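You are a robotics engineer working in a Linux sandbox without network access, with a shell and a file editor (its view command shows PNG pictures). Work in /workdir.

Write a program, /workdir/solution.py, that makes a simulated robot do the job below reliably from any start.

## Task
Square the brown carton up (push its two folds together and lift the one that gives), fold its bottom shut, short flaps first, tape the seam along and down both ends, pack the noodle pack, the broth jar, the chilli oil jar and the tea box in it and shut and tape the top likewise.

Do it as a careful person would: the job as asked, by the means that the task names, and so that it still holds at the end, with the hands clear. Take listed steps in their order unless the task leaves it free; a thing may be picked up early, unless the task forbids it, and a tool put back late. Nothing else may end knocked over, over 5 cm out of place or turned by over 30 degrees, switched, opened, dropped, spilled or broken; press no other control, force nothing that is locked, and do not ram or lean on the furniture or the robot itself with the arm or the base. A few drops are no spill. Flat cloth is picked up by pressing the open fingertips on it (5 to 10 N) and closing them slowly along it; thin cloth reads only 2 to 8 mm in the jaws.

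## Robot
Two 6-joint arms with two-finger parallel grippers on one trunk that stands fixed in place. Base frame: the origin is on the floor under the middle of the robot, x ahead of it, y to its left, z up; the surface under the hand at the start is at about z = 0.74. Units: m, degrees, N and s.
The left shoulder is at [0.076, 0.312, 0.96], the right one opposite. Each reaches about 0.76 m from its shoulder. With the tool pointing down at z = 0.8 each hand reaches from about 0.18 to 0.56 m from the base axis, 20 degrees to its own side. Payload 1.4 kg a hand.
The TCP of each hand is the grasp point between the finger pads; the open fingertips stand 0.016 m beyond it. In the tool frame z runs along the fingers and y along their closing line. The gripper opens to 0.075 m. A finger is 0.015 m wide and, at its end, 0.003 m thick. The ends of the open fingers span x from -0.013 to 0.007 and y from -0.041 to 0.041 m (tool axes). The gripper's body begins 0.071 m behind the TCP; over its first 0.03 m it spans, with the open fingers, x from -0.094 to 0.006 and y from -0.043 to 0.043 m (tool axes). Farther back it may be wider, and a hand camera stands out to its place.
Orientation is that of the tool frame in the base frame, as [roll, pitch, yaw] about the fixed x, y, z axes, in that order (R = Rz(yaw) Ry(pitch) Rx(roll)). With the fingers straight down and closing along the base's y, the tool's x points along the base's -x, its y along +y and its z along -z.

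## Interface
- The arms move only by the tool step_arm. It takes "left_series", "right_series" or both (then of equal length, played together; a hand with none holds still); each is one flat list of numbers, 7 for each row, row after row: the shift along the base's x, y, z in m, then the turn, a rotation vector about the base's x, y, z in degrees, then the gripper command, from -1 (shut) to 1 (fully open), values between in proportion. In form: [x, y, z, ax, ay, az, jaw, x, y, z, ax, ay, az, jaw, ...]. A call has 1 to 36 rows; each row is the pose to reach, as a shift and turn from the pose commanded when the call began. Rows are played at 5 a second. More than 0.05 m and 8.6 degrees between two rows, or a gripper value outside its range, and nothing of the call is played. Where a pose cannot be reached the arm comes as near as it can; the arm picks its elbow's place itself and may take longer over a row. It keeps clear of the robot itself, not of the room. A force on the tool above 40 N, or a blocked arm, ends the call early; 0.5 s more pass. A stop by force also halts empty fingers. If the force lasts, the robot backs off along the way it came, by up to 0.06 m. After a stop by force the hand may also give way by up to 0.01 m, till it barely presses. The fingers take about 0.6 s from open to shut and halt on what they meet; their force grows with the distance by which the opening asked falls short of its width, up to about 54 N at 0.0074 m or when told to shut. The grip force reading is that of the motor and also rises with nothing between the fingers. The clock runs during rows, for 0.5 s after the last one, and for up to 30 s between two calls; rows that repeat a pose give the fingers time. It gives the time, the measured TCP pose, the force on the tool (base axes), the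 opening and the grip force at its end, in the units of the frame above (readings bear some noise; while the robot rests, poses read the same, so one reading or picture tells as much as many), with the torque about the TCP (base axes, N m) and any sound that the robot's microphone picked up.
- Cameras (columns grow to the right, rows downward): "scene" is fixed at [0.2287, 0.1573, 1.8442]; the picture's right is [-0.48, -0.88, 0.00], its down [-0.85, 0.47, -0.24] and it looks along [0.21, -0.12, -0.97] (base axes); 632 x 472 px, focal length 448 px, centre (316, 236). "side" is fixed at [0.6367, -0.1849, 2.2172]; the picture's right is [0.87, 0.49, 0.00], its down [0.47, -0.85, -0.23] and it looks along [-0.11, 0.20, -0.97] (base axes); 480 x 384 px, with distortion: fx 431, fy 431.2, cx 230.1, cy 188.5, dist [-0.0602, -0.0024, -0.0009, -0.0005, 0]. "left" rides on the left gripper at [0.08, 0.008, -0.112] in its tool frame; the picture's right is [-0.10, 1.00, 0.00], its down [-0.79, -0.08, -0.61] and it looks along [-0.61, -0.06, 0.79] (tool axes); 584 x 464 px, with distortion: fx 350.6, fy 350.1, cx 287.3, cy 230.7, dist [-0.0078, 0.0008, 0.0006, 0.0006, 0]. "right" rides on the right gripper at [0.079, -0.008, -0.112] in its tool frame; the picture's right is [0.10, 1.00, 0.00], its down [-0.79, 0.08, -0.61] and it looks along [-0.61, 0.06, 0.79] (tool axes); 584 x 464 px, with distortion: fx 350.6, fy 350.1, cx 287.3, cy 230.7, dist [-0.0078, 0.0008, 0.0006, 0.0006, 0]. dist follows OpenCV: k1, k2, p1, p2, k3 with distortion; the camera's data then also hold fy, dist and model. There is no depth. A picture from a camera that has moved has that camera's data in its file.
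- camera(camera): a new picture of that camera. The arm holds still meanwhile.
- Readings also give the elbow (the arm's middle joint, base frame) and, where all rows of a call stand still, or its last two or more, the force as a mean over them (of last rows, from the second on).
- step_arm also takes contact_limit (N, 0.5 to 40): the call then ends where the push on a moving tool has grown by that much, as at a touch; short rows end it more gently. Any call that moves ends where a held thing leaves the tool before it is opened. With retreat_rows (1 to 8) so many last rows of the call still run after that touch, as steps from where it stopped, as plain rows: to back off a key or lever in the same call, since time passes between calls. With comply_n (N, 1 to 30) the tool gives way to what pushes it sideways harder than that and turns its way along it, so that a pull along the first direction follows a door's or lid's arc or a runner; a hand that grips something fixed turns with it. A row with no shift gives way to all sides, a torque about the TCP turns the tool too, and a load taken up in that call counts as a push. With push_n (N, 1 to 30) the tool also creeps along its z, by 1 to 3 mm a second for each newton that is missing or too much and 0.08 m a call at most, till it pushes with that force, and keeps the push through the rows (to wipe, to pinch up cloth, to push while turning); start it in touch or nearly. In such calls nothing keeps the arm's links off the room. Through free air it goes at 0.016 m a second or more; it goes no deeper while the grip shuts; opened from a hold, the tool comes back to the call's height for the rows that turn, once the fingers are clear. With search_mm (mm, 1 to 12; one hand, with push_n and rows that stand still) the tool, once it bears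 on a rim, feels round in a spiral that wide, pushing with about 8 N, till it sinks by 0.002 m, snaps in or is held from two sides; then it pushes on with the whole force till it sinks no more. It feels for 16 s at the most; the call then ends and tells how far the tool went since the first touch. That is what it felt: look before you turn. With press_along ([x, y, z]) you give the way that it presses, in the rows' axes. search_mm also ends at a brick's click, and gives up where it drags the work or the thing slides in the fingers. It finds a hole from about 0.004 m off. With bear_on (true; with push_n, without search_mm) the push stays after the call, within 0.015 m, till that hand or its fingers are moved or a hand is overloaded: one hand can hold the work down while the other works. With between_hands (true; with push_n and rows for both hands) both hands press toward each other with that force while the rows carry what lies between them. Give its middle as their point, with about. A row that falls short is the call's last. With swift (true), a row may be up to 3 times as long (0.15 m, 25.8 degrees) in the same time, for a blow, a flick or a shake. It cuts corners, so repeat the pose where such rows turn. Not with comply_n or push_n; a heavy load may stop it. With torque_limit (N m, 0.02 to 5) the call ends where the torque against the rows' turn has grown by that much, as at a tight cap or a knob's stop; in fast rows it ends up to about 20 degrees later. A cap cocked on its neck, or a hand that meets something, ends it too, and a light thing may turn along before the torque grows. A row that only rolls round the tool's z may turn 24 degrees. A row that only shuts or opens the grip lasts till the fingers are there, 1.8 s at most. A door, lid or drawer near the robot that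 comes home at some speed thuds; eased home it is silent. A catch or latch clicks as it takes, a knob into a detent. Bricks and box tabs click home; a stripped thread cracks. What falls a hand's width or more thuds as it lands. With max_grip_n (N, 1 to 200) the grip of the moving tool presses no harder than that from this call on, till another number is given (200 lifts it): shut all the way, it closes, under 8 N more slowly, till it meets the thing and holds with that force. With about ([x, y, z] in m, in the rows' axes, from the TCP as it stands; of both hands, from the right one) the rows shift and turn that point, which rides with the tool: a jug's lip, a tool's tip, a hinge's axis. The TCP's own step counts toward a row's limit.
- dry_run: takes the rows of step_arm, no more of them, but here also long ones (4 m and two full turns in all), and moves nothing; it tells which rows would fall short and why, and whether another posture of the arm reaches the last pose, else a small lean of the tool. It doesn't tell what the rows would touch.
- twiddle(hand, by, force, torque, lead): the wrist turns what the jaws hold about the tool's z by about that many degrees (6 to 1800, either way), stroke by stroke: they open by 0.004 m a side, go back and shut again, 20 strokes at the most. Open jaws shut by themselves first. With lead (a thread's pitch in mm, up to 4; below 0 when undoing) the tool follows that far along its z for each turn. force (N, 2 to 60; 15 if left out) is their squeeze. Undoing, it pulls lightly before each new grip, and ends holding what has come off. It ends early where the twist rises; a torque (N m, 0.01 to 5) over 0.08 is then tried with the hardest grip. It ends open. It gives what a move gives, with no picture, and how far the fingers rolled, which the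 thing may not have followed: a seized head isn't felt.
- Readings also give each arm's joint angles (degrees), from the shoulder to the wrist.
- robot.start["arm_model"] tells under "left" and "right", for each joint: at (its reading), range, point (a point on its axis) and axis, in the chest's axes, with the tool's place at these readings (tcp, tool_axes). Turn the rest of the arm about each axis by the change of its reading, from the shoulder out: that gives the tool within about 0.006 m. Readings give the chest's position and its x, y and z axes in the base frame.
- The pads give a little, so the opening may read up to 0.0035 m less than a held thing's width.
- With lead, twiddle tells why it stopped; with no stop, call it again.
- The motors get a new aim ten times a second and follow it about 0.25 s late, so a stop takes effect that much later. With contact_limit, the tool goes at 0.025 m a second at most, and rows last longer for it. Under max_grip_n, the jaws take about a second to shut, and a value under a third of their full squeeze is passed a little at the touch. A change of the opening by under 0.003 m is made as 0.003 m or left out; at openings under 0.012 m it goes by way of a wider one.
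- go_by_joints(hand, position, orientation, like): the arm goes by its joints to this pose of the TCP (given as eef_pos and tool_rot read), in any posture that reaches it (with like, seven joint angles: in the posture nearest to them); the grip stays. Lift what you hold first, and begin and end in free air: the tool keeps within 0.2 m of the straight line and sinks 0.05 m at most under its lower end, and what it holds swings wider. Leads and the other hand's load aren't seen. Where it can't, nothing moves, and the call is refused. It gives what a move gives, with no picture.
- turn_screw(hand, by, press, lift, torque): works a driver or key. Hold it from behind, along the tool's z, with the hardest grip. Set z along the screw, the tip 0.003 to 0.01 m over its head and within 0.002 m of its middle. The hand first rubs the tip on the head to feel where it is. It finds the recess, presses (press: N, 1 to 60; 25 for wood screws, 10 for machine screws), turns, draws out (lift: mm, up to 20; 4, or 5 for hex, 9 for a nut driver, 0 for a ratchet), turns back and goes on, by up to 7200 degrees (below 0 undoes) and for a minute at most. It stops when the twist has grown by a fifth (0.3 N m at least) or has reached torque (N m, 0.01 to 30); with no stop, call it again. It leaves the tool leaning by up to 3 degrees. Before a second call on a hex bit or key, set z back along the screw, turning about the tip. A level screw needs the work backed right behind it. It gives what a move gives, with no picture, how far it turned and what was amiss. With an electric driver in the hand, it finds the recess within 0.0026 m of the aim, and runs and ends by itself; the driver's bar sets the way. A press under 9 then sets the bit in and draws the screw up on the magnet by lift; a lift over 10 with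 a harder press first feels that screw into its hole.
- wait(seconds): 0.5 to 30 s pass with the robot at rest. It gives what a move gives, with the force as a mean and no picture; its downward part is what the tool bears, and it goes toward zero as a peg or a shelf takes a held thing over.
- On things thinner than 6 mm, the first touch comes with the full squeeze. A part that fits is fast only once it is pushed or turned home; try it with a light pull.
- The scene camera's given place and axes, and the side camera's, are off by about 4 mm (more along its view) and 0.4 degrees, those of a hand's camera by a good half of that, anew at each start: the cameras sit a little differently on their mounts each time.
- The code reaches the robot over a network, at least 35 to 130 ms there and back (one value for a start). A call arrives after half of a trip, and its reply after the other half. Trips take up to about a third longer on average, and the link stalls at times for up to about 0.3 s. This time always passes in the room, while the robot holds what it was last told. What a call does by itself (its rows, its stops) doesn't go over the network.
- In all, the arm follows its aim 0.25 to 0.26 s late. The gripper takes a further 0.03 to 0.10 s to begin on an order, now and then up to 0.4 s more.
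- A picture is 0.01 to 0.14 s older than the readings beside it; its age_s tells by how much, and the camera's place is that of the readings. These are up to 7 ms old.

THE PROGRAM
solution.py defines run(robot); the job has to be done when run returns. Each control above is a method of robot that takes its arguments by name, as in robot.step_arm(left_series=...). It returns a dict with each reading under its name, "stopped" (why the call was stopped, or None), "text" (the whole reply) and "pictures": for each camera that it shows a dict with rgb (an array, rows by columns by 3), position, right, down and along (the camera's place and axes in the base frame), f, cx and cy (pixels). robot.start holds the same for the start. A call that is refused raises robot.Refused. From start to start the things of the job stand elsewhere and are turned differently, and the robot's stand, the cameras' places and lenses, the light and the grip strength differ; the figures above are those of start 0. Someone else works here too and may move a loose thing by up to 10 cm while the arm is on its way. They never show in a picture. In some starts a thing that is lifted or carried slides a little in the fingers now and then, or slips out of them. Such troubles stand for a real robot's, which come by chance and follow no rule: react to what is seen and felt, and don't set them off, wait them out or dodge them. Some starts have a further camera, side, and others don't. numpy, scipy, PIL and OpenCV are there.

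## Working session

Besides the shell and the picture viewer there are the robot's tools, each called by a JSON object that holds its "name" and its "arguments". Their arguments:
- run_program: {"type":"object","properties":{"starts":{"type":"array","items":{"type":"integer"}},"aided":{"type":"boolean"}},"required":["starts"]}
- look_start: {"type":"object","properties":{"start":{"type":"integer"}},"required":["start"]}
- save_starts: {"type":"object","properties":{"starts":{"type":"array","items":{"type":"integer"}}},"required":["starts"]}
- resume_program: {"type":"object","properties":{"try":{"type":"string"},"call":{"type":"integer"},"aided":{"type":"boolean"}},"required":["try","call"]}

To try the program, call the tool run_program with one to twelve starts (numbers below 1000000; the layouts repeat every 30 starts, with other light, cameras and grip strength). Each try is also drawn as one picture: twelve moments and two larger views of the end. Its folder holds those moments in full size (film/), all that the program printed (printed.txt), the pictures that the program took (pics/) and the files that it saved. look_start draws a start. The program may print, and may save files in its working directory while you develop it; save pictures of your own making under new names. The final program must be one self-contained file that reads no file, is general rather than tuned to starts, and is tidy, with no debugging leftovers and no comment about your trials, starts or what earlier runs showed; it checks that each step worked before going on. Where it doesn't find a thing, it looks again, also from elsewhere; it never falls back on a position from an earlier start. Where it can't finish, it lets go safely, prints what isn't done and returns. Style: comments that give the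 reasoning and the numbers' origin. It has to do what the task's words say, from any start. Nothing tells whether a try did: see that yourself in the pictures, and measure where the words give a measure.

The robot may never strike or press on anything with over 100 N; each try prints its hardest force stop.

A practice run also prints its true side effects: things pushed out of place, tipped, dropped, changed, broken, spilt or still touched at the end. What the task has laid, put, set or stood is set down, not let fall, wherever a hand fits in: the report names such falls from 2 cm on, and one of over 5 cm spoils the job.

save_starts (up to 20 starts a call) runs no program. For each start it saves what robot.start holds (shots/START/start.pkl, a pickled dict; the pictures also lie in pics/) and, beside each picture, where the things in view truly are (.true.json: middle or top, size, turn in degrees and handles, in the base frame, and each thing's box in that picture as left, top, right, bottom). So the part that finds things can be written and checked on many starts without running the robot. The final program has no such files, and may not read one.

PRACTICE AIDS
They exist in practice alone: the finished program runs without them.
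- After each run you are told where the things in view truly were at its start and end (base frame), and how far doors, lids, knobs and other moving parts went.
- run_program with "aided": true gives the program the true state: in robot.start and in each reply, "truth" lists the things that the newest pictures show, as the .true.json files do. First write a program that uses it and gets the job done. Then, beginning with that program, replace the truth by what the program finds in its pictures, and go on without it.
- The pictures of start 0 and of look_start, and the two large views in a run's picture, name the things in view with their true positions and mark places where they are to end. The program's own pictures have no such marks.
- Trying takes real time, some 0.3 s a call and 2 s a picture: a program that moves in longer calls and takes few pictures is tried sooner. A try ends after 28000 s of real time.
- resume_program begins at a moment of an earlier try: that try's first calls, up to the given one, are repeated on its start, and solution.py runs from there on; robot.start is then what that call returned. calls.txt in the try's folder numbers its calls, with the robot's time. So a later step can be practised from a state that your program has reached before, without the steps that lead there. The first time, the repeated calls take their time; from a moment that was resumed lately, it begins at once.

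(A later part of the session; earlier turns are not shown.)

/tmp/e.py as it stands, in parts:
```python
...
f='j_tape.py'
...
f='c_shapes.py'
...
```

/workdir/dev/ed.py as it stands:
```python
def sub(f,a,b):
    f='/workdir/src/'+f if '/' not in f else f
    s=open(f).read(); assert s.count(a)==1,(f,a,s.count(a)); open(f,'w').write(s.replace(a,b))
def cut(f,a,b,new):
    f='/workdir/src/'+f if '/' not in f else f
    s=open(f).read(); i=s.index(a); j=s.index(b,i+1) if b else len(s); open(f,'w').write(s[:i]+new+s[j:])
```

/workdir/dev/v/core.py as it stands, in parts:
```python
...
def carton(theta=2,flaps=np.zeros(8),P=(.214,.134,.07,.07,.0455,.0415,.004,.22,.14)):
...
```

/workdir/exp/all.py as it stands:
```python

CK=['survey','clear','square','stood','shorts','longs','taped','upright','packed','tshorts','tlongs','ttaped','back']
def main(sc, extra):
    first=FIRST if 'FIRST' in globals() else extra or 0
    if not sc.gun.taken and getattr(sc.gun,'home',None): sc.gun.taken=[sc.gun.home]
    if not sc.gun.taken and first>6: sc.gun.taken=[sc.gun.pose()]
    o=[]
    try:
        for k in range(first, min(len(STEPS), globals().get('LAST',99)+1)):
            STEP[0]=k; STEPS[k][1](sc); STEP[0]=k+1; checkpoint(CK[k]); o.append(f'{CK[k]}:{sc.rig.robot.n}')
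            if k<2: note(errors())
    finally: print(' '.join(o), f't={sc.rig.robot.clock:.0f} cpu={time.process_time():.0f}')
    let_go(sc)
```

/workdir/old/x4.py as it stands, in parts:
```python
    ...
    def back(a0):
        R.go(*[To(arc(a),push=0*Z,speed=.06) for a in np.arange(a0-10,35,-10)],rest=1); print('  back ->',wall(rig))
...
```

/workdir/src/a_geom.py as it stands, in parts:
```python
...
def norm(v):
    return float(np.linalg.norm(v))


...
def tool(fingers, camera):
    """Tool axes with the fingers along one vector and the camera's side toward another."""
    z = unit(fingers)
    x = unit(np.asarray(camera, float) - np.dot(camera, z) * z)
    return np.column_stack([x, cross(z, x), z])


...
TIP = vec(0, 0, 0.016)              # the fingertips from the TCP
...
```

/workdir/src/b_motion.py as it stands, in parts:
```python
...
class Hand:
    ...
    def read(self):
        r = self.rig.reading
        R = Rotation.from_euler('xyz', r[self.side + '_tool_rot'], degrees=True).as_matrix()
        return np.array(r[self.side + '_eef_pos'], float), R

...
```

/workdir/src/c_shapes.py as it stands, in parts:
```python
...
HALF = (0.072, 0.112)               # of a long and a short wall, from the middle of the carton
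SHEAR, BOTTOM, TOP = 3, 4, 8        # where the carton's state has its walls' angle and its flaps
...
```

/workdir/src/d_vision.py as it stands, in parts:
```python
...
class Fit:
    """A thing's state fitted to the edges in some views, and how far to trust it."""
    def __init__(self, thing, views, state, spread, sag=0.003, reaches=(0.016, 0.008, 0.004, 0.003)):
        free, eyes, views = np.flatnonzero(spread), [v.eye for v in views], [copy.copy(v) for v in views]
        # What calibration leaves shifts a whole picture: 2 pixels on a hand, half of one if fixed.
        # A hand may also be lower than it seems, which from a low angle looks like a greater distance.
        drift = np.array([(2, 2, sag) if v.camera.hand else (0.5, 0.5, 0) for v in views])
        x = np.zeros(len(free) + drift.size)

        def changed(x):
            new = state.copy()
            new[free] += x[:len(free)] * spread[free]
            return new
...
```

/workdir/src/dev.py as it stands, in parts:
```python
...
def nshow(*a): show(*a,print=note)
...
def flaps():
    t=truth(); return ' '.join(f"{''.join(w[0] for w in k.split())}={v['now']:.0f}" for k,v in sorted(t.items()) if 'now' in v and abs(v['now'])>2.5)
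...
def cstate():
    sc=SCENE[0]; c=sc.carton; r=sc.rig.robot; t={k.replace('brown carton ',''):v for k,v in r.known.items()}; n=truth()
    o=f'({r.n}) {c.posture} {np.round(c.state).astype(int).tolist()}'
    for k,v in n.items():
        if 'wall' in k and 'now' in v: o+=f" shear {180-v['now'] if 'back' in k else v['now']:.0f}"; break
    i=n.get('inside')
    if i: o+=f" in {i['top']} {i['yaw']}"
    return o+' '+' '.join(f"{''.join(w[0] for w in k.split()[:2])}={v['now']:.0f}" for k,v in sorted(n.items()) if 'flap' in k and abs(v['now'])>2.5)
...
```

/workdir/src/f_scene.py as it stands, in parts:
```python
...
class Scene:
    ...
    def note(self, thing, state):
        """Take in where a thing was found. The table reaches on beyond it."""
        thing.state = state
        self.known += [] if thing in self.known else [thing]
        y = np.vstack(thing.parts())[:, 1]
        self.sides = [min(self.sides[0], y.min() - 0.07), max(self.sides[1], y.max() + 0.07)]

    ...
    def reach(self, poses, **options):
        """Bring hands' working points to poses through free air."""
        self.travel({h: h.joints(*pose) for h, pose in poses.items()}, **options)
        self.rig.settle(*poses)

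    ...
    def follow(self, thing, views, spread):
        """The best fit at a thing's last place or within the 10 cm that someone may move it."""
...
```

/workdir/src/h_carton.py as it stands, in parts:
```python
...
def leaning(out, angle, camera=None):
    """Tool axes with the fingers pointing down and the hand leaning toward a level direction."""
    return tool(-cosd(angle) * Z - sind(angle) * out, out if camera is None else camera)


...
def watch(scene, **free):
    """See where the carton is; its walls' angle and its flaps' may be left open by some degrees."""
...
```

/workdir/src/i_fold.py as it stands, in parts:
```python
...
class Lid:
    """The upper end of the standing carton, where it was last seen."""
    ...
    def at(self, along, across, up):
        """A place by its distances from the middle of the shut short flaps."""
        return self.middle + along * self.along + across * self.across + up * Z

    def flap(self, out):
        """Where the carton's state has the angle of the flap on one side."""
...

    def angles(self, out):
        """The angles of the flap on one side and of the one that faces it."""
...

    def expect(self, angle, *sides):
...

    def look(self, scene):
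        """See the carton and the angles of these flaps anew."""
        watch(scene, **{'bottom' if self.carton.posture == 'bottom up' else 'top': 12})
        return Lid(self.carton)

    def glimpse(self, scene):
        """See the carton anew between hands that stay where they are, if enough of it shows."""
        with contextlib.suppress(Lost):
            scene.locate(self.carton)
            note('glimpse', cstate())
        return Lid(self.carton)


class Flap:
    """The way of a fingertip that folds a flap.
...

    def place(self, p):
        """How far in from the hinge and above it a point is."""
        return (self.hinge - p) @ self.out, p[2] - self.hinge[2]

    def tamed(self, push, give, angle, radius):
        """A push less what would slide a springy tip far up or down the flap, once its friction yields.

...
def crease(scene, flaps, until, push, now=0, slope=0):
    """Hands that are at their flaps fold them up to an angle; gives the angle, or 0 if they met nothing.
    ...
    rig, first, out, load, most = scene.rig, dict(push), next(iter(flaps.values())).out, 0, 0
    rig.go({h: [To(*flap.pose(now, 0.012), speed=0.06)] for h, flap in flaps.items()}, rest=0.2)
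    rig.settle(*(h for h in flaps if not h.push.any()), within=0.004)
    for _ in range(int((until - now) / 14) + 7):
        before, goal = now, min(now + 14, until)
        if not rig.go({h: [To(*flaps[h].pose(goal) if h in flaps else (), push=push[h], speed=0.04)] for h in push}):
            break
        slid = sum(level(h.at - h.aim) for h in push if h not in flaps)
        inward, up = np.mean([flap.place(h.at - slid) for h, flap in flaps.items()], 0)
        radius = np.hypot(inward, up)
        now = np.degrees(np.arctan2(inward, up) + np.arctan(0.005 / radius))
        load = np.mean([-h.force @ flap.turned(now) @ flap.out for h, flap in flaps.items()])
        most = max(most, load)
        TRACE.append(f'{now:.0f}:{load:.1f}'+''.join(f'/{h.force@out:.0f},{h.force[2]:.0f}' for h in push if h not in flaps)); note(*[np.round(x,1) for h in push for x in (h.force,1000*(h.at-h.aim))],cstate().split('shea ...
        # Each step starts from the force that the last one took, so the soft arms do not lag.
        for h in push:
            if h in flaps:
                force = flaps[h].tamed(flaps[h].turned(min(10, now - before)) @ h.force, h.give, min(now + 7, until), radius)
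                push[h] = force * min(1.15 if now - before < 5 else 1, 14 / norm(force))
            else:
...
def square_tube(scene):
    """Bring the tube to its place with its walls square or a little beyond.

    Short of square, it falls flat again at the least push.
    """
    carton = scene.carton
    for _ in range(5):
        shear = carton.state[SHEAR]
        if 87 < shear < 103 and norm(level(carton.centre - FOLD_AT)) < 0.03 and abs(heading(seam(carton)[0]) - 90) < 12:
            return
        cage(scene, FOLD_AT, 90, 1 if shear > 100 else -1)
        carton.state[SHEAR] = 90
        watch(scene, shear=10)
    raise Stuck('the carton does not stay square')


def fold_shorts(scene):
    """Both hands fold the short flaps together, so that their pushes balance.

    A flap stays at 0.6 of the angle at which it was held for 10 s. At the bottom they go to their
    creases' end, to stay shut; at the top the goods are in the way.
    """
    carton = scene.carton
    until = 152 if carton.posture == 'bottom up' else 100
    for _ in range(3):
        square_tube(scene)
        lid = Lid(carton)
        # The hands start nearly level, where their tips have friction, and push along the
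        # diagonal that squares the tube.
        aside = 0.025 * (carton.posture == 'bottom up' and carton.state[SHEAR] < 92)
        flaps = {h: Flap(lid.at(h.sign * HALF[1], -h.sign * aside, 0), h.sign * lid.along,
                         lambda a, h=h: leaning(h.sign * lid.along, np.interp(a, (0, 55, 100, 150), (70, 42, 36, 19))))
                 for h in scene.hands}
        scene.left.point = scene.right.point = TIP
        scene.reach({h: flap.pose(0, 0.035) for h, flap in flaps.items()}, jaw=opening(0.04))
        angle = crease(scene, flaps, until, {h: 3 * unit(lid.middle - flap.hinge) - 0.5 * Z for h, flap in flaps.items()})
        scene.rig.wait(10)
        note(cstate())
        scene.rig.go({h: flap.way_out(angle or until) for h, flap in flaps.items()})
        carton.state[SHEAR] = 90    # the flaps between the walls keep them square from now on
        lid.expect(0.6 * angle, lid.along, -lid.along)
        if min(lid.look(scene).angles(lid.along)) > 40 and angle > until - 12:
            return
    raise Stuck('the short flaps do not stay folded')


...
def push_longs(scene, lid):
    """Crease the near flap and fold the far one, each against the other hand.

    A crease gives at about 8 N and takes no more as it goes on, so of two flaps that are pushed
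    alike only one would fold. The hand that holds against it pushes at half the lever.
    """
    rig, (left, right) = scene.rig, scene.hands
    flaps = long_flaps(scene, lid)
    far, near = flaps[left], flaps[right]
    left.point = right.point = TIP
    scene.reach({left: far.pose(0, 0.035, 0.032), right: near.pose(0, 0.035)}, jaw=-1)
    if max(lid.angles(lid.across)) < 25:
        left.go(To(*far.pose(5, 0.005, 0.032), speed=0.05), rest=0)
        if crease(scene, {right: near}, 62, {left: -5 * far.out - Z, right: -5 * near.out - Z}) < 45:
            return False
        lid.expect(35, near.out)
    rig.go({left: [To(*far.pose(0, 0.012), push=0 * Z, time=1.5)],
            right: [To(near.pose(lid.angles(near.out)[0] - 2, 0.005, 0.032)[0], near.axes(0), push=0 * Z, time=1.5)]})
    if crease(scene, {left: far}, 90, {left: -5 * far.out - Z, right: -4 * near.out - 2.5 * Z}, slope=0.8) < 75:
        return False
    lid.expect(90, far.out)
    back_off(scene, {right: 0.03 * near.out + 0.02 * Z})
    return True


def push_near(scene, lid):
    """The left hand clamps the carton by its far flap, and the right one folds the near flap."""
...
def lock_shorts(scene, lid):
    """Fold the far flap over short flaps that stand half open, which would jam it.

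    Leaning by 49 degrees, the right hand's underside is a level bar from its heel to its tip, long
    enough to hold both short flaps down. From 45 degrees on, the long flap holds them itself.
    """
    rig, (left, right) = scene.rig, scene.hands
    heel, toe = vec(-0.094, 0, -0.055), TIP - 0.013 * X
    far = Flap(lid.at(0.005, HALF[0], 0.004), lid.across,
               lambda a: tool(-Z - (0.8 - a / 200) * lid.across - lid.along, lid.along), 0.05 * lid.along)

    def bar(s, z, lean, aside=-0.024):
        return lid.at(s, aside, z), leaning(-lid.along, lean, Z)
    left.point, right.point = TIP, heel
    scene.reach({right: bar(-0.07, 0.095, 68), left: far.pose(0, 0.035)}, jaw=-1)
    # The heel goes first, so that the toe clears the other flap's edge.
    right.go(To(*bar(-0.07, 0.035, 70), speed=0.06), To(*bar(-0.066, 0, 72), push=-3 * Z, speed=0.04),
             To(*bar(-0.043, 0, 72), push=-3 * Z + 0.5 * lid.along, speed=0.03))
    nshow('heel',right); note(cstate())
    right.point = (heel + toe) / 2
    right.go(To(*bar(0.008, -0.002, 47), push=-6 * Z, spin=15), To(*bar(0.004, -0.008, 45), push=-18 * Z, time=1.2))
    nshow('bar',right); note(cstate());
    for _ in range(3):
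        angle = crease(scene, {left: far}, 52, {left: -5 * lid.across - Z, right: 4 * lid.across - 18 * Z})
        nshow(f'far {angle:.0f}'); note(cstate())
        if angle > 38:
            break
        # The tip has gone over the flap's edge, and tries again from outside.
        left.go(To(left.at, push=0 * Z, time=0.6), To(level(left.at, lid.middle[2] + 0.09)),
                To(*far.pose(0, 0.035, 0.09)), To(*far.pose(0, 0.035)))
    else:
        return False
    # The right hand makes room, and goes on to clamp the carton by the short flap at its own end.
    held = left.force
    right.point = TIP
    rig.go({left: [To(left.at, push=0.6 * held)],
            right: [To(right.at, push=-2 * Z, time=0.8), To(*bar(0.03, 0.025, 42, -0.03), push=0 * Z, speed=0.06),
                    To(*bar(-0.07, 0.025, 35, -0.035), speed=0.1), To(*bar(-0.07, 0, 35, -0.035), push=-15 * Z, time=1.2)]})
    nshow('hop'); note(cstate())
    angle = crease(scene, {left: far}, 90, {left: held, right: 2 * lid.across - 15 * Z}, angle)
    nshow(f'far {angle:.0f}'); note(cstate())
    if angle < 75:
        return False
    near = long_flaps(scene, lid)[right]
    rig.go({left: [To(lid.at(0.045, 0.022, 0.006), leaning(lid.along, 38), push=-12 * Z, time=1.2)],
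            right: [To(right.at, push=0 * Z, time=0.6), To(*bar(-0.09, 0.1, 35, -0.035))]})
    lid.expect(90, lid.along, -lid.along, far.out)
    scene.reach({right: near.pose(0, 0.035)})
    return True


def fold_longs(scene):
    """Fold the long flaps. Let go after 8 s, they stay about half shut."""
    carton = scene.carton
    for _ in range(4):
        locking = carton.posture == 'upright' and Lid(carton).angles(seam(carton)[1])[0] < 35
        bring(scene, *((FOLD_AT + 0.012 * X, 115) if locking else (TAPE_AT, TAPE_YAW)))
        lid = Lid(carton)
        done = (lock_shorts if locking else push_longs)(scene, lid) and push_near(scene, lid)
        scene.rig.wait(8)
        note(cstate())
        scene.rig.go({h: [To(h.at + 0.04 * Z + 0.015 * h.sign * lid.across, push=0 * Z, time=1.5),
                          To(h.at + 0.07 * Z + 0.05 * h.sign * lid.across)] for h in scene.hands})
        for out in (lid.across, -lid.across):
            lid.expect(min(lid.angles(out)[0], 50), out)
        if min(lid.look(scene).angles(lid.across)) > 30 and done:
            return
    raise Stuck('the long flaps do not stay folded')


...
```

View /workdir/dev/img/m.png

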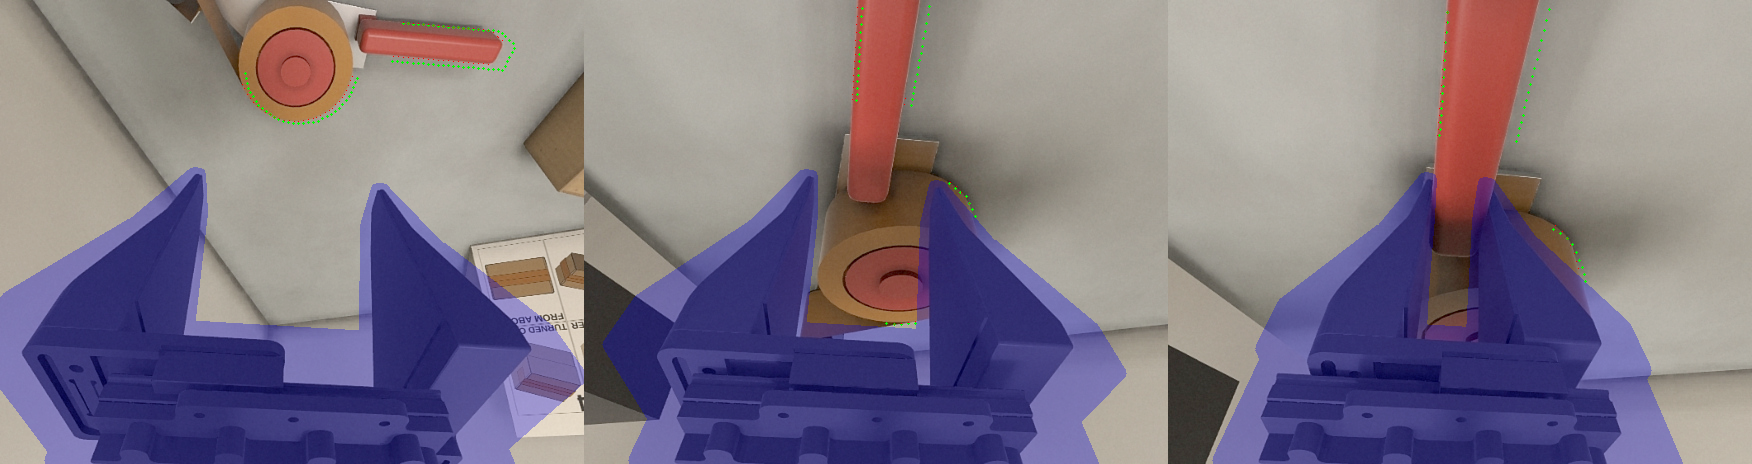

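```bash
cd /workdir && cp -r src old/src_096 2>/dev/null; python3 - <<'E'
exec(open('dev/ed.py').read())
sub('d_vision.py','''        free, eyes, views = np.flatnonzero(spread), [v.eye for v in views], [copy.copy(v) for v in views]
''','''        self.views, self.spread = views, spread
        free, eyes, views = np.flatnonzero(spread), [v.eye for v in views], [copy.copy(v) for v in views]
''')
sub('i_fold.py','''    def look(self, scene):
        """See the carton and the angles of these flaps anew."""
        watch(scene, **{'bottom' if self.carton.posture == 'bottom up' else 'top': 12})
        return Lid(self.carton)
''','''    def look(self, scene, out):
        """The angles of the flap on one side and of the one that faces it, as they are seen now.

        A fit finds only edges near its guess, so either flap is also tried standing open.
        """
        pair = [self.flap(out), self.flap(-out)]
        best = fit = watch(scene, **{'bottom' if self.carton.posture == 'bottom up' else 'top': 12})
        for standing in (pair[:1], pair[1:], pair):
            state = fit.state.copy()
            state[standing] = 10
            other = Fit(self.carton, fit.views, state, fit.spread)
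            note('hypothesis', other.state[pair], round(other.support, 2), round(fit.support, 2))
            if other.good and other.support > best.support + 0.1:
                best = other
        self.carton.state = best.state
        return best.state[pair]
''')
sub('i_fold.py','''    def place(self, p):
        """How far in from the hinge and above it a point is."""
        return (self.hinge - p) @ self.out, p[2] - self.hinge[2]
''','''    def place(self, p):
        """The flap's angle when a tip on it is at a point, and how far the tip then is from the hinge."""
        inward, up = (self.hinge - p) @ self.out, p[2] - self.hinge[2]
        radius = np.hypot(inward, up)
        return np.degrees(np.arctan2(inward, up) + np.arctan(0.005 / radius)), radius
''')
sub('i_fold.py','''        inward, up = np.mean([flap.place(h.at - slid) for h, flap in flaps.items()], 0)
        radius = np.hypot(inward, up)
        now = np.degrees(np.arctan2(inward, up) + np.arctan(0.005 / radius))
''','''        now, radius = np.mean([flap.place(h.at - slid) for h, flap in flaps.items()], 0)
''')
E
grep -n "\.place(" src/*.py
```

```text
src/i_fold.py:107:        now, radius = np.mean([flap.place(h.at - slid) for h, flap in flaps.items()], 0)
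```

```bash
cd /workdir && python3 - <<'E'
exec(open('dev/ed.py').read())
sub('i_fold.py','''    def place(self, p):
        """The flap's angle when a tip on it is at a point, and how far the tip then is from the hinge."""
        inward, up = (self.hinge - p) @ self.out, p[2] - self.hinge[2]
        radius = np.hypot(inward, up)
        return np.degrees(np.arctan2(inward, up) + np.arctan(0.005 / radius)), radius
''','''    def place(self, p):
        """How far in from the hinge and above it a point is."""
        return (self.hinge - p) @ self.out, p[2] - self.hinge[2]

    @staticmethod
    def angle(inward, up):
        """The flap's angle when the tip on its outer face is at a place."""
        return np.degrees(np.arctan2(inward, up) + np.arctan(0.005 / np.hypot(inward, up)))
''')
sub('i_fold.py','''        now, radius = np.mean([flap.place(h.at - slid) for h, flap in flaps.items()], 0)
''','''        place = np.mean([flap.place(h.at - slid) for h, flap in flaps.items()], 0)
        now, radius = Flap.angle(*place), norm(place)
''')
sub('i_fold.py','''        if min(lid.look(scene).angles(lid.along)) > 40 and angle > until - 12:''','''        if min(lid.look(scene, lid.along)) > 40 and angle > until - 12:''')
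sub('i_fold.py','''    far = Flap(lid.at(0.005, HALF[0], 0.004), lid.across,
               lambda a: tool(-Z - (0.8 - a / 200) * lid.across - lid.along, lid.along), 0.05 * lid.along)

    def bar(s, z, lean, aside=-0.024):
        return lid.at(s, aside, z), leaning(-lid.along, lean, Z)
    left.point, right.point = TIP, heel
''','''
    def far_flap():
        return Flap(lid.at(0.005, HALF[0], 0.004), lid.across,
                    lambda a: tool(-Z - (0.8 - a / 200) * lid.across - lid.along, lid.along), 0.05 * lid.along)

    def bar(s, z, lean, aside=-0.024):
        return lid.at(s, aside, z), leaning(-lid.along, lean, Z)
    left.point, right.point, far = TIP, heel, far_flap()
''')
sub('i_fold.py','''crease(scene, {left: far}, 52, {left''','''crease(scene, {left: far}, 55, {left''')
sub('i_fold.py','''    nshow('hop'); note(cstate())
    angle = crease(scene, {left: far}, 90, {left: held, right: 2 * lid.across - 15 * Z}, angle)
    nshow(f'far {angle:.0f}'); note(cstate())
    if angle < 75:
        return False
''','''    nshow('hop'); note(cstate())
    # Unclamped meanwhile, the carton may have slid off from the left hand and let the flap spring back.
    lid.expect(90, lid.along, -lid.along)
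    lid.expect(angle, far.out)
    lid = lid.glimpse(scene)
    far = far_flap()
    angle = Flap.angle(*far.place(left.at))
    note('angle after hop', angle)
    if angle < 35 or crease(scene, {left: far}, 90, {left: held, right: 2 * lid.across - 15 * Z}, angle) < 75:
        return False
    nshow('far'); note(cstate())
''')
sub('i_fold.py','''    lid.expect(90, lid.along, -lid.along, far.out)
    scene.reach({right: near''','''    lid.expect(90, far.out)
    scene.reach({right: near''')
sub('i_fold.py','''    for _ in range(4):
        locking =''','''    for _ in range(5):
        locking =''')
sub('i_fold.py','''        lid = Lid(carton)
        done = (lock_shorts if locking else push_longs)(scene, lid) and push_near(scene, lid)
''','''        lid, done = Lid(carton), False
        with contextlib.suppress(Stuck):    # the carton may slide or turn out of the hands' reach
            done = (lock_shorts if locking else push_longs)(scene, lid) and push_near(scene, lid)
''')
sub('i_fold.py','''        if min(lid.look(scene).angles(lid.across)) > 30 and done:''','''        if min(lid.look(scene, lid.across)) > 30 and done:''')
E
grep -n "\.look(" src/*.py; grep -n "def seam" -A4 src/h_carton.py; echo "FIRST=10; LAST=12" > exp/f.py; ./mk all.py,f.py 097_start205 tshorts
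```

```text
src/i_fold.py:173:        if min(lid.look(scene, lid.along)) > 40 and angle > until - 12:
src/i_fold.py:306:        if min(lid.look(scene, lid.across)) > 30 and done:
168:def seam(carton):
169-    """The level directions along the seam, to the left, and across it, away from the robot."""
170-    along = Rz(wrap(carton.yaw - 90, 180) + 90) @ X
171-    return along, cross(along, Z)
172-
resume 097_start205 577
```

```bash
cd /workdir && python3 - <<'E'
exec(open('dev/ed.py').read())
sub('i_fold.py','''        for out in (lid.across, -lid.across):
            lid.expect(min(lid.angles(out)[0], 50), out)
''','''        lid = Lid(carton)
        for out in (lid.across, -lid.across):
            lid.expect(min(lid.angles(out)[0], 50), out)
''')
E
echo "FIRST=10; LAST=11" > exp/f.py; ./mk all.py,f.py 097_start205 tshorts; sed -i 's/crease(scene, {left: far}, 55,/crease(scene, {left: far}, 52,/' solution.py; grep -c "far}, 52," solution.py
```

```text
resume 097_start205 577
1
```

{"name": "resume_program", "arguments": {"try": "097_start205", "call": 577, "aided": true}}

```text
start 205: the program ran to its end; ended at 1310 s after 132 calls; force stops 0; side effects: none; picture: runs/098_start205/film.png
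truly, at the start (base frame, m): noodle pack middle [0.607, 0.41, 0.761], turned -171.0 degrees; brown carton inside top [0.514, 0.191, 0.813], turned -152.0 degrees; broth jar middle [0.579, -0.122, 0.773], turned -8.0 degrees; chilli oil jar middle [0.659, -0.085, 0.769], turned 111.0 degrees; tea box middle [0.407, 0.381, 0.77], turned -34.0 degrees; brown carton back bottom flap middle [0.371, 0.161, 0.751], turned to 0.0 degrees (shut 90.0, open 0.0); brown carton right bottom flap middle [0.338, 0.139, 0.744], turned to -0.0 degrees (shut 90.0, open 0.0); brown carton front bottom flap middle [0.494, 0.228, 0.742], turned to 0.0 degrees (shut 90.0, open 0.0); brown carton back wall middle [0.41, 0.09, 0.751], turned to 178.0 degrees (shut 90.0, open 0.0); brown carton right wall middle [0.375, 0.071, 0.744], turned to 2.0 degrees (shut 90.0, open 0.0); brown carton left bottom flap middle [0.531, 0.244, 0.748], turned to 0.0 degrees (shut 90.0, open 0.0); brown carton left wall middle [0.568, 0.176, 0.748], turned to 2.0 degrees (shut 90.0, open 0.0); brown carton back top flap middle [0.449, 0.018, 0.751], turned to 0.0 degrees (shut 90.0, open 0.0); brown carton right top flap middle [0.412, 0.003, 0.744], turned to -0.0 degrees (shut 90.0, open 0.0); red tape gun middle [0.6, -0.364, 0.769], turned 29.0 degrees; brown carton front top flap middle [0.572, 0.085, 0.742], turned to 0.0 degrees (shut 90.0, open 0.0)
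truly, at the end (base frame, m): brown carton middle [0.517, 0.022, 0.787], turned -33.0 degrees; red tape gun middle [0.348, -0.365, 0.769], turned -111.0 degrees; brown carton back wall middle [0.444, -0.101, 0.787], turned to 92.7 degrees (shut 90.0, open 0.0); brown carton back top flap middle [0.464, -0.071, 0.833], turned to 90.3 degrees (shut 90.0, open 0.0); brown carton left wall middle [0.387, 0.021, 0.787], turned to 87.3 degrees (shut 90.0, open 0.0); brown carton left top flap middle [0.418, 0.003, 0.829], turned to 90.0 degrees (shut 90.0, open 0.0); brown carton right top flap middle [0.544, -0.082, 0.829], turned to 90.0 degrees (shut 90.0, open 0.0)
truly, parts that move: brown carton back bottom flap turns from 90 (shut) to 0 (open) degrees: 0 at the start, -17 to 90.9 on the way, 90 at the end; brown carton right bottom flap turns from 90 (shut) to 0 (open) degrees: -0 at the start, -0 to 161.7 on the way, 89.7 at the end; brown carton front bottom flap turns from 90 (shut) to 0 (open) degrees: 0 at the start, -0.5 to 90.6 on the way, 90 at the end; brown carton back wall turns from 90 (shut) to 0 (open) degrees: 178 at the start, 45 to 178 on the way, 92.7 at the end; brown carton right wall turns from 90 (shut) to 0 (open) degrees: 2 at the start, 2 to 135 on the way, 87.3 at the end; brown carton left bottom flap turns from 90 (shut) to 0 (open) degrees: 0 at the start, 0 to 162.4 on the way, 89.7 at the end; brown carton left wall turns from 90 (shut) to 0 (open) degrees: 2 at the start, 2 to 135 on the way, 87.3 at the end; brown carton back top flap turns from 90 (shut) to 0 (open) degrees: 0 at the start, -0.3 to 90.3 on the way, 90.3 at the end
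tlongs:632 ttaped:707 t=1303 cpu=11
slack 650r:1
```

```bash
cd /workdir && grep -vE '^\[' runs/098_start205/notes.txt | sed -E 's/[bflr]b=[0-9]+ ?//g; s/90, 90, 90, 90, 90, //' | cut -c1-190 | head -50
```

```text
(579) upright [353, -1, -92, 4, 62, -1, 60] shear 87 in [0.351, 0.001, 0.748] -92.0 lt=63 rt=62 sup 0.92 n318 d[0.7 0.9 0.2 0. ]
(589) upright [359, 9, -62, 4, 62, -1, 60] shear 87 in [0.355, 0.006, 0.748] -63.0 lt=63 rt=62 sup 0.71 n250 d[0.9 1.  0.2 0. ]
(593) heel |r [ 0.354 -0.045  0.821] e[-4 -5 -8] F[ 0.3  1.  -0.8]
(593) upright [359, 9, -62, 4, 62, -1, 60] shear 87 in [0.355, 0.006, 0.748] -63.0 lt=63 rt=97
(594) bar |r [ 0.333 -0.004  0.813] e[-3 -5 -8] F[  0.3   0.  -16.2]
(594) upright [359, 9, -62, 4, 62, -1, 60] shear 87 in [0.353, 0.008, 0.748] -62.0 lt=99 rt=105
13:4.4/4,-16 15:5.8/4,-16 19:7.4/4,-16 27:8.0/4,-16 30:7.5/4,-16 45:7.1/4,-16 52:6.2/4,-16
(603) far 52 |l [0.372 0.048 0.869] e[-4 -2 -1] F[-6.   1.8 -4.3] |r [ 0.334 -0.003  0.813] e[-3 -5 -8] F[  3.8   1.6 -16. ]
(603) upright [359, 9, -62, 4, 62, -1, 60] shear 87 in [0.353, 0.008, 0.748] -62.0 ft=48 lt=100 rt=105
(604) hop |l [0.374 0.049 0.87 ] e[2 0 1] F[-3.7  0.7 -3.2] |r [ 0.356 -0.075  0.82 ] e[-5 -5 -9] F[  0.5  -0.  -13.1]
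(604) upright [359, 9, -62, 4, 62, -1, 60] shear 87 in [0.353, 0.008, 0.748] -61.0 ft=47 lt=88 rt=105
glimpse (606) upright [358, 7, -61, 52, 90, -1, 90] shear 87 in [0.353, 0.008, 0.748] -61.0 ft=47 lt=88 rt=105
angle after hop 50.8595679878136
65:5.5/2,-13 74:7.4/2,-13 92:10.2/3,-13
(611) far |l [0.335 0.069 0.836] e[-12   5  -2] F[  1.7  -4.  -16.3] |r [ 0.357 -0.073  0.82 ] e[-4 -3 -9] F[  2.6   0.5 -12.8]
(611) upright [358, 7, -61, 52, 90, -1, 90] shear 87 in [0.347, 0.008, 0.748] -59.0 ft=90 lt=90 rt=105
glimpse (617) upright [350, 7, -58, 90, 90, -1, 90] shear 87 in [0.347, 0.008, 0.748] -59.0 ft=90 lt=90 rt=90
18:4.2 32:4.7 44:4.0 56:3.7 68:3.4 80:4.0 89:3.5
(629) upright [350, 7, -58, 90, 90, 90, 90] shear 87 in [0.347, 0.008, 0.748] -59.0 bt=90 ft=90 lt=90 rt=90
(632) upright [349, 6, -58, 51, 91, 61, 90] shear 87 in [0.347, 0.008, 0.748] -59.0 bt=52 ft=53 lt=89 rt=89 sup 0.81 n203 d[0.8 0.8 0.2 0. ]
hypothesis [12.536 60.835] 0.71 0.81
hypothesis [51.57  12.676] 0.74 0.81
hypothesis [12.3  12.42] 0.66 0.81
== tlongs call 632 t=1166 cpu=5
(634) upright [349, 6, -58, 51, 91, 61, 90] shear 87 in [0.347, 0.008, 0.748] -59.0 bt=52 ft=53 lt=89 rt=89 sup 0.82 n201 d[0.7 0.8 0.2 0. ]
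(644) upright [483, -38, -32, 51, 91, 61, 90] shear 87 in [0.478, -0.038, 0.748] -33.0 bt=52 ft=53 lt=89 rt=89 sup 0.62 n207 d[0.7 0.5 0.1 0. ]
gauge [-3.503 -0.03  -2.456  0.     0.     0.   ] 0.92 47 [1.732 1.239 1.128 0.    0.    0.   ]
(662) upright [480, -38, -33, 51, 91, 61, 90] shear 87 in [0.478, -0.038, 0.748] -33.0 bt=52 ft=53 lt=89 rt=89 sup 0.83 n345 d[0.8 0.8 0.2 0. ]
gauge [ 1.693 -0.525  1.55   0.     0.     0.   ] 0.88 30 [0.874 1.238 1.051 0.    0.    0.   ]
(673) upright [480, -38, -33, 51, 91, 61, 90] shear 87 in [0.478, -0.038, 0.748] -33.0 bt=52 ft=53 lt=89 rt=89 sup 0.85 n321 d[0.8 0.8 0.2 0. ]
gauge [ 0.161 -0.379  0.702  0.     0.     0.   ] 0.94 32 [0.834 1.195 0.973 0.    0.    0.   ]
gauge [ 0.     0.     0.    -3.331  0.328 -5.907] 0.55 40 [0.    0.    0.    1.603 1.025 2.388]
gun e(s,l,z) [-1 -2 -9] roller -4 handle [-2  0  1] tilt 90 aside -1.5
(685) astride |l [ 0.44  -0.014  0.833] e[-6  2 -4] F[  1.   -0.3 -12. ]
(685) upright [480, -38, -33, 51, 91, 61, 90] shear 87 in [0.478, -0.038, 0.748] -33.0 bt=90 ft=90 lt=90 rt=90
-123,-0,-34 F4.6,1.2 R R SNAP gun e(s,l,z) [-6 -5 -7] roller -5 handle [-1  0  0] tilt 90  87 in [0.478, -0.038, 0.748] -33.0 bt=90 ft=90 lt=90 rt=90
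-122,-0,-7 F4.8,1.9 R SNAP gun e(s,l,z) [-7 -6 -7] roller -6 handle [-1  1 -1] tilt 90  87 in [0.478, -0.038, 0.748] -33.0 bt=90 ft=90 lt=90 rt=90
-65,4,22 F0.4,-7.3 R R gun e(s,l,z) [-5 -4 -5] roller 1 handle [-2  0  1] tilt 91  87 in [0.478, -0.038, 0.748] -33.0 bt=90 ft=90 lt=90 rt=90
102,3,19 F-1.1,-0.5 R R R gun e(s,l,z) [-7 -2  1] roller 1 handle [0 1 1] tilt 90  87 in [0.478, -0.038, 0.748] -33.0 bt=90 ft=90 lt=90 rt=90
138,5,24 F-0.5,-0.3 gun e(s,l,z) [-8 -2  2] roller 3 handle [-1  1  1] tilt 91  87 in [0.478, -0.038, 0.748] -33.0 bt=90 ft=90 lt=90 rt=90
137,-1,-7 F-0.3,-0.1 gun e(s,l,z) [-9 -2  2] roller -4 handle [0 2 1] tilt 90  87 in [0.478, -0.038, 0.748] -33.0 bt=90 ft=90 lt=90 rt=90
127,-3,-7 F-5.9,-0.4 R gun e(s,l,z) [-3 -3  1] roller -6 handle [-1  1  1] tilt 90  87 in [0.478, -0.038, 0.748] -33.0 bt=90 ft=90 lt=90 rt=90
127,-2,-40 F-6.2,-0.9 R gun e(s,l,z) [-3 -2  1] roller -2 handle [0 0 1] tilt 90  87 in [0.478, -0.038, 0.748] -33.0 bt=90 ft=90 lt=90 rt=90
126,2,-35 F-6.0,-1.6 R R SNAP gun e(s,l,z) [-3 -2  0] roller 1 handle [0 0 1] tilt 91  87 in [0.478, -0.038, 0.748] -33.0 bt=90 ft=90 lt=90 rt=90
cut True
(706) upright [479, -37, -33, 90, 90, 90, 90] shear 87 bt=90 ft=90 lt=90 rt=90 sup 0.89 n317 d[0.9 0.8 0.2 0. ]
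sight side 1.0
taped True 1.0 (707) upright [479, -37, -33, 90, 90, 90, 90] shear 87 bt=90 ft=90 lt=90 rt=90
== ttaped call 707 t=1303 cpu=11
```

```bash
cd /workdir && cat > dev/provoke.sh <<'E'
#!/bin/bash
echo "FIRST=10; LAST=10; UNTIL=[55,55,55,55,55,55,$2]" > exp/f.py; ./mk all.py,f.py $1 tshorts
sed -i 's/crease(scene, {left: far}, 55,/crease(scene, {left: far}, UNTIL.pop(),/; s/if angle > 38:/if angle > 25:/' solution.py
E
chmod +x dev/provoke.sh; dev/provoke.sh 097_start205 42
```

```text
resume 097_start205 577
```

{"name": "resume_program", "arguments": {"try": "097_start205", "call": 577, "aided": true}}

```text
start 205: the program ran to its end; ended at 1462 s after 227 calls; force stops 0; side effects: none; picture: runs/099_start205/film.png
truly, at the start (base frame, m): noodle pack middle [0.607, 0.41, 0.761], turned -171.0 degrees; brown carton inside top [0.514, 0.191, 0.813], turned -152.0 degrees; broth jar middle [0.579, -0.122, 0.773], turned -8.0 degrees; chilli oil jar middle [0.659, -0.085, 0.769], turned 111.0 degrees; tea box middle [0.407, 0.381, 0.77], turned -34.0 degrees; brown carton back bottom flap middle [0.371, 0.161, 0.751], turned to 0.0 degrees (shut 90.0, open 0.0); brown carton right bottom flap middle [0.338, 0.139, 0.744], turned to -0.0 degrees (shut 90.0, open 0.0); brown carton front bottom flap middle [0.494, 0.228, 0.742], turned to 0.0 degrees (shut 90.0, open 0.0); brown carton back wall middle [0.41, 0.09, 0.751], turned to 178.0 degrees (shut 90.0, open 0.0); brown carton right wall middle [0.375, 0.071, 0.744], turned to 2.0 degrees (shut 90.0, open 0.0); brown carton left bottom flap middle [0.531, 0.244, 0.748], turned to 0.0 degrees (shut 90.0, open 0.0); brown carton left wall middle [0.568, 0.176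, 0.748], turned to 2.0 degrees (shut 90.0, open 0.0); brown carton back top flap middle [0.449, 0.018, 0.751], turned to 0.0 degrees (shut 90.0, open 0.0); brown carton right top flap middle [0.412, 0.003, 0.744], turned to -0.0 degrees (shut 90.0, open 0.0); red tape gun middle [0.6, -0.364, 0.769], turned 29.0 degrees; brown carton front top flap middle [0.572, 0.085, 0.742], turned to 0.0 degrees (shut 90.0, open 0.0)
truly, at the end (base frame, m): brown carton middle [0.485, 0.004, 0.787], turned -19.0 degrees; noodle pack middle [0.455, -0.037, 0.767], turned 160.0 degrees; brown carton inside top [0.462, -0.064, 0.748], turned -19.0 degrees; broth jar middle [0.542, -0.098, 0.78], turned 46.0 degrees; chilli oil jar middle [0.475, -0.108, 0.774], turned 81.0 degrees; tea box middle [0.41, -0.085, 0.777], turned -20.0 degrees; brown carton front top flap middle [0.483, -0.001, 0.868], turned to 9.8 degrees (shut 90.0, open 0.0); brown carton back top flap middle [0.445, -0.133, 0.869], turned to 0.6 degrees (shut 90.0, open 0.0); brown carton back wall middle [0.445, -0.134, 0.787], turned to 92.8 degrees (shut 90.0, open 0.0); brown carton left top flap middle [0.393, -0.038, 0.831], turned to 87.6 degrees (shut 90.0, open 0.0); brown carton right top flap middle [0.539, -0.092, 0.844], turned to 65.4 degrees (shut 90.0, open 0.0); brown carton left wall middle [0.359, -0.029, 0.787], turned to 87.2 degrees (shut 90.0, open 0.0); brown carton front bottom flap middle [0.473, -0.029, 0.742], turned to 90.0 degrees (shut 90.0, open 0.0); brown carton back bottom flap middle [0.456, -0.1, 0.742], turned to 90.0 degrees (shut 90.0, open 0.0); brown carton right bottom flap middle [0.536, -0.091, 0.745], turned to 89.7 degrees (shut 90.0, open 0.0); red tape gun middle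 [0.611, -0.356, 0.769], turned 30.0 degrees
truly, parts that move: brown carton back bottom flap turns from 90 (shut) to 0 (open) degrees: 0 at the start, 0 to 90.2 on the way, 90 at the end; brown carton right bottom flap turns from 90 (shut) to 0 (open) degrees: -0 at the start, -0 to 89.9 on the way, 89.7 at the end; brown carton front bottom flap turns from 90 (shut) to 0 (open) degrees: 0 at the start, 0 to 90.2 on the way, 90 at the end; brown carton back wall turns from 90 (shut) to 0 (open) degrees: 178 at the start, 92.6 to 178 on the way, 92.8 at the end; brown carton right wall turns from 90 (shut) to 0 (open) degrees: 2 at the start, 2 to 87.4 on the way, 87.2 at the end; brown carton left bottom flap turns from 90 (shut) to 0 (open) degrees: 0 at the start, 0 to 89.9 on the way, 89.7 at the end; brown carton left wall turns from 90 (shut) to 0 (open) degrees: 2 at the start, 2 to 87.4 on the way, 87.2 at the end; brown carton back top flap turns from 90 (shut) to 0 (open) degrees: 0 at the start, -2 to 1.2 on the way, 0.6 at the end
 t=1462 cpu=16
(804) Stuck('the long flaps do not stay folded') fold_longs:2500
```

```bash
cd /workdir && grep -vE '^\[' runs/099_start205/notes.txt | sed -E 's/[bflr]b=[0-9]+ ?//g; s/90, 90, 90, 90, 90, //' | cut -c1-190 | head -70
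```

```text
(579) upright [353, -1, -92, 4, 62, -1, 60] shear 87 in [0.351, 0.001, 0.748] -92.0 lt=63 rt=62 sup 0.94 n320 d[0.7 0.9 0.2 0. ]
(590) upright [363, 9, -62, 4, 62, -1, 60] shear 87 in [0.359, 0.004, 0.748] -63.0 lt=63 rt=62 sup 0.75 n273 d[0.9 0.9 0.2 0. ]
(595) heel |r [ 0.358 -0.044  0.82 ] e[-4 -4 -9] F[ 0.1  0.4 -0. ]
(595) upright [363, 9, -62, 4, 62, -1, 60] shear 87 in [0.359, 0.004, 0.748] -63.0 lt=63 rt=98
(596) bar |r [ 0.336 -0.005  0.814] e[-4 -6 -7] F[  0.4   0.6 -16.9]
(596) upright [363, 9, -62, 4, 62, -1, 60] shear 87 in [0.351, 0.006, 0.748] -59.0 lt=97 rt=105
16:4.0/4,-17 19:5.2/5,-17 22:6.7/5,-17 27:7.9/5,-17 36:8.4/6,-17 36:7.7/6,-17 36:8.3/6,-17
(605) far 36 |l [0.393 0.046 0.873] e[ 4  0 -3] F[-8.  -0.4 -4.2] |r [ 0.337 -0.005  0.814] e[-2 -6 -7] F[  5.3   3.2 -16.6]
(605) upright [363, 9, -62, 4, 62, -1, 60] shear 87 in [0.351, 0.006, 0.748] -59.0 ft=24 lt=99 rt=105
(606) hop |l [0.373 0.052 0.863] e[-20   6 -10] F[-2.2 -1.  -0.8] |r [ 0.363 -0.077  0.812] e[ -2  -8 -17] F[  0.3  -0.6 -10.7]
(606) upright [363, 9, -62, 4, 62, -1, 60] shear 87 ft=10 lt=87 rt=104
glimpse (608) upright [353, -36, -49, 36, 90, -1, 90] shear 87 in [0.348, -0.036, 0.748] -50.0 ft=10 lt=87 rt=104
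angle after hop 8.716186697502614
(609) upright [353, -36, -49, 36, 90, -1, 90] shear 87 in [0.348, -0.036, 0.748] -50.0 ft=10 lt=87 rt=104
(612) upright [347, -48, -55, 51, 91, 0, 85] shear 87 in [0.343, -0.047, 0.748] -56.0 ft=10 lt=87 rt=63 sup 0.78 n205 d[0.8 0.9 0.3 0. ]
hypothesis [12.631  0.73 ] 0.88 0.78
hypothesis [65.671  0.261] 0.82 0.78
hypothesis [12.602  0.776] 0.88 0.78
(614) upright [342, -50, -56, 51, 91, 0, 85] shear 87 in [0.343, -0.047, 0.748] -56.0 ft=10 lt=87 rt=63 sup 0.59 n168 d[1.1 1.4 0.2 0. ]
(627) upright [471, -107, -46, 51, 91, 0, 85] shear 87 ft=8 lt=87 rt=88 sup 0.58 n100 d[0.5 0.9 0.2 0. ]
(636) upright [484, -34, -31, 51, 91, 0, 85] shear 87 in [0.479, -0.039, 0.748] -32.0 ft=8 lt=87 rt=63 sup 0.63 n209 d[0.7 0.8 0.1 0. ]
16:4.7/3,-0 17:6.9/1,1 18:9.6/1,2 20:11.8/1,2 20:12.1/2,1 21:12.4/2,2 21:12.7/2,2 21:13.0/2,2 21:13.2/2,2 22:13.4/2,2 22:13.6/2,2 22:13.7/2,2 22:13.8/2,2
(656) upright [484, -34, -31, 51, 91, 0, 85] shear 87 in [0.479, -0.048, 0.748] -31.0 ft=12 lt=87 rt=63
(659) upright [486, -16, -26, 48, 96, -30, 85] shear 87 in [0.468, -0.05, 0.748] -26.0 ft=10 lt=87 rt=63 sup 0.64 n229 d[0.9 0.9 0.2 0. ]
hypothesis [ 10.159 -24.215] 0.42 0.64
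hypothesis [44.064 18.433] 0.49 0.64
hypothesis [10.    17.798] 0.24 0.64
(661) upright [486, -16, -25, 48, 96, -30, 85] shear 87 in [0.468, -0.05, 0.748] -26.0 ft=10 lt=87 rt=63 sup 0.63 n220 d[0.8 0.8 0.2 0. ]
(675) upright [446, -37, -17, 48, 96, -30, 85] shear 87 in [0.443, -0.039, 0.748] -17.0 ft=10 lt=87 rt=63 sup 0.57 n286 d[0.8 0.7 0.2 0. ]
(686) upright [479, -41, -29, 48, 96, -30, 85] shear 87 in [0.474, -0.043, 0.748] -30.0 ft=10 lt=87 rt=63 sup 0.59 n158 d[0.8 0.7 0.2 0. ]
30:3.5/0,1 34:6.0/-2,2 36:9.0/-1,2 38:11.6/0,2 40:13.6/1,2 40:13.8/1,2 41:13.8/1,2 41:13.8/1,2 42:13.5/1,2 43:13.7/1,2 43:13.7/1,2 45:13.6/1,2 50:13.1/1,2
(707) upright [479, -41, -29, 48, 96, -30, 85] shear 87 in [0.469, -0.06, 0.748] -24.0 ft=11 lt=87 rt=63
(710) upright [476, -32, -20, 44, 99, -26, 85] shear 87 in [0.462, -0.065, 0.748] -21.0 ft=10 lt=87 rt=63 sup 0.67 n232 d[0.8 0.9 0.2 0. ]
hypothesis [ 11.653 -14.4  ] 0.46 0.67
hypothesis [41.092 16.594] 0.49 0.67
hypothesis [11.28  16.359] 0.29 0.67
(712) upright [476, -32, -20, 44, 99, -26, 85] shear 87 in [0.462, -0.065, 0.748] -21.0 ft=10 lt=87 rt=63 sup 0.67 n225 d[0.8 0.8 0.2 0. ]
(725) upright [441, -38, -16, 44, 99, -26, 85] shear 87 in [0.438, -0.04, 0.748] -16.0 ft=10 lt=87 rt=63 sup 0.57 n283 d[0.8 0.7 0.2 0. ]
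(736) upright [474, -38, -27, 44, 99, -26, 85] shear 87 in [0.47, -0.045, 0.748] -29.0 ft=10 lt=87 rt=63 sup 0.64 n170 d[0.8 0.7 0.2 0. ]
29:3.4/1,-0 33:5.8/-0,2 35:8.8/-0,2 36:12.0/1,2 38:13.5/1,2 39:13.1/1,2 41:12.6/0,3 45:12.1/0,3 56:10.6/2,2 60:11.0/4,2 62:13.2/4,1 62:14.3/4,2 62:15.2/4,2
(757) upright [474, -38, -27, 44, 99, -26, 85] shear 87 in [0.463, -0.064, 0.748] -21.0 ft=12 lt=88 rt=65
(760) upright [474, -32, -19, 41, 101, -26, 85] shear 87 in [0.46, -0.065, 0.748] -20.0 ft=10 lt=87 rt=65 sup 0.66 n234 d[0.8 0.9 0.2 0. ]
hypothesis [ 14.268 -10.505] 0.53 0.66
hypothesis [40.28  17.453] 0.47 0.66
hypothesis [11.301 18.237] 0.28 0.66
(762) upright [474, -32, -19, 41, 101, -26, 85] shear 87 in [0.46, -0.065, 0.748] -20.0 ft=10 lt=87 rt=65 sup 0.66 n237 d[0.8 0.8 0.2 0. ]
(773) upright [445, -39, -15, 41, 101, -26, 85] shear 87 in [0.442, -0.041, 0.748] -15.0 ft=10 lt=87 rt=65 sup 0.58 n288 d[0.8 0.7 0.2 0. ]
(783) upright [475, -37, -26, 41, 101, -26, 85] shear 87 in [0.471, -0.045, 0.748] -28.0 ft=10 lt=87 rt=63 sup 0.61 n148 d[0.8 0.7 0.2 0. ]
29:3.0/1,0 32:5.6/-1,2 35:8.5/-1,3 37:11.1/0,2 40:13.4/1,2 47:11.7/0,3 58:9.0/2,2 60:10.2/3,2 61:12.9/4,1 61:14.9/5,1 62:15.4/5,1 62:15.7/5,1 61:15.6/6,0
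(801) upright [475, -37, -26, 41, 101, -26, 85] shear 87 in [0.464, -0.062, 0.748] -20.0 ft=13 lt=88 rt=65
(804) upright [474, -31, -19, 40, 102, -26, 85] shear 87 in [0.462, -0.064, 0.748] -19.0 ft=10 lt=88 rt=65 sup 0.65 n238 d[0.8 0.9 0.2 0. ]
hypothesis [ 11.989 -14.584] 0.47 0.65
hypothesis [39.469 18.243] 0.48 0.65
hypothesis [10.355 17.7  ] 0.29 0.65
```

```bash
cd /workdir && python3 - <<'E'
exec(open('dev/ed.py').read())
s=open('src/i_fold.py').read()
a=s.index('    def look(self, scene, out):'); b=s.index('    def glimpse(self')
s=s[:a]+'''    def look(self, scene, out, felt):
        """The angles of the flap on one side and of the one that faces it, as they are seen now.

        A fit finds only edges near its guess, so each flap is also tried open and half shut.
        What the hands felt to go well is given up only for a much better fit.
        """
        carton, pair, guess = self.carton, [self.flap(out), self.flap(-out)], self.carton.state.copy()
        fits = [watch(scene, **{'bottom' if carton.posture == 'bottom up' else 'top': 12})]
        for guess[pair] in itertools.product((10, 55), repeat=2):
            carton.state = np.r_[fits[0].state[:SHEAR], guess[SHEAR:]]
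            fits.append(scene.follow(carton, fits[0].views, fits[0].spread))
        note('hypotheses', *[f'{f.state[pair].round()}{f.support:.2f}' for f in fits])
        carton.state = max(fits, key=lambda f: f.good * f.support + (f is fits[0]) * (0.15 if felt else 0.03)).state
        return carton.state[pair]

'''+s[b:]
open('src/i_fold.py','w').write(s)
sub('i_fold.py','''        if min(lid.look(scene, lid.along)) > 40 and angle > until - 12:
''','''        done = angle > until - 12
        if min(lid.look(scene, lid.along, done)) > 40 and done:
''')
sub('i_fold.py','lid.look(scene, lid.across)','lid.look(scene, lid.across, done)')
sub('i_fold.py','''    if crease(scene, {left: far}, 90, {left: -5 * far.out - Z, right: -4 * near.out - 2.5 * Z}, slope=0.8) < 75:
        return False
''','''    angle = crease(scene, {left: far}, 90, {left: -5 * far.out - Z, right: -4 * near.out - 2.5 * Z}, slope=0.8)
    if angle < 75:
        lid.expect(angle / 2, far.out)
        return False
''')
sub('i_fold.py','''    def far_flap():
        return Flap(''','''    def far_flap():
        return Flap(''')
sub('i_fold.py','''    nshow('bar',right); note(cstate());
''','''    nshow('bar',right); note(cstate());
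    lid.expect(90, lid.along, -lid.along)
    lid = lid.glimpse(scene)                # the bar drags it by up to 8 mm
    far = far_flap()
''')
sub('i_fold.py','''    lid.expect(90, lid.along, -lid.along)
    lid.expect(angle, far.out)
''','''    lid.expect(angle, far.out)
''')
sub('i_fold.py','''    if angle < 35 or crease(scene, {left: far}, 90, {left: held, right: 2 * lid.across - 15 * Z}, angle) < 75:
        return False
    nshow('far'); note(cstate())
''','''    if angle > 35:
        angle = crease(scene, {left: far}, 90, {left: held, right: 2 * lid.across - 15 * Z}, angle)
    nshow(f'far {angle:.0f}'); note(cstate())
    if angle < 75:
        lid.expect(angle / 2, far.out)
        return False
''')
E
dev/provoke.sh 097_start205 36
```

```text
resume 097_start205 577
```

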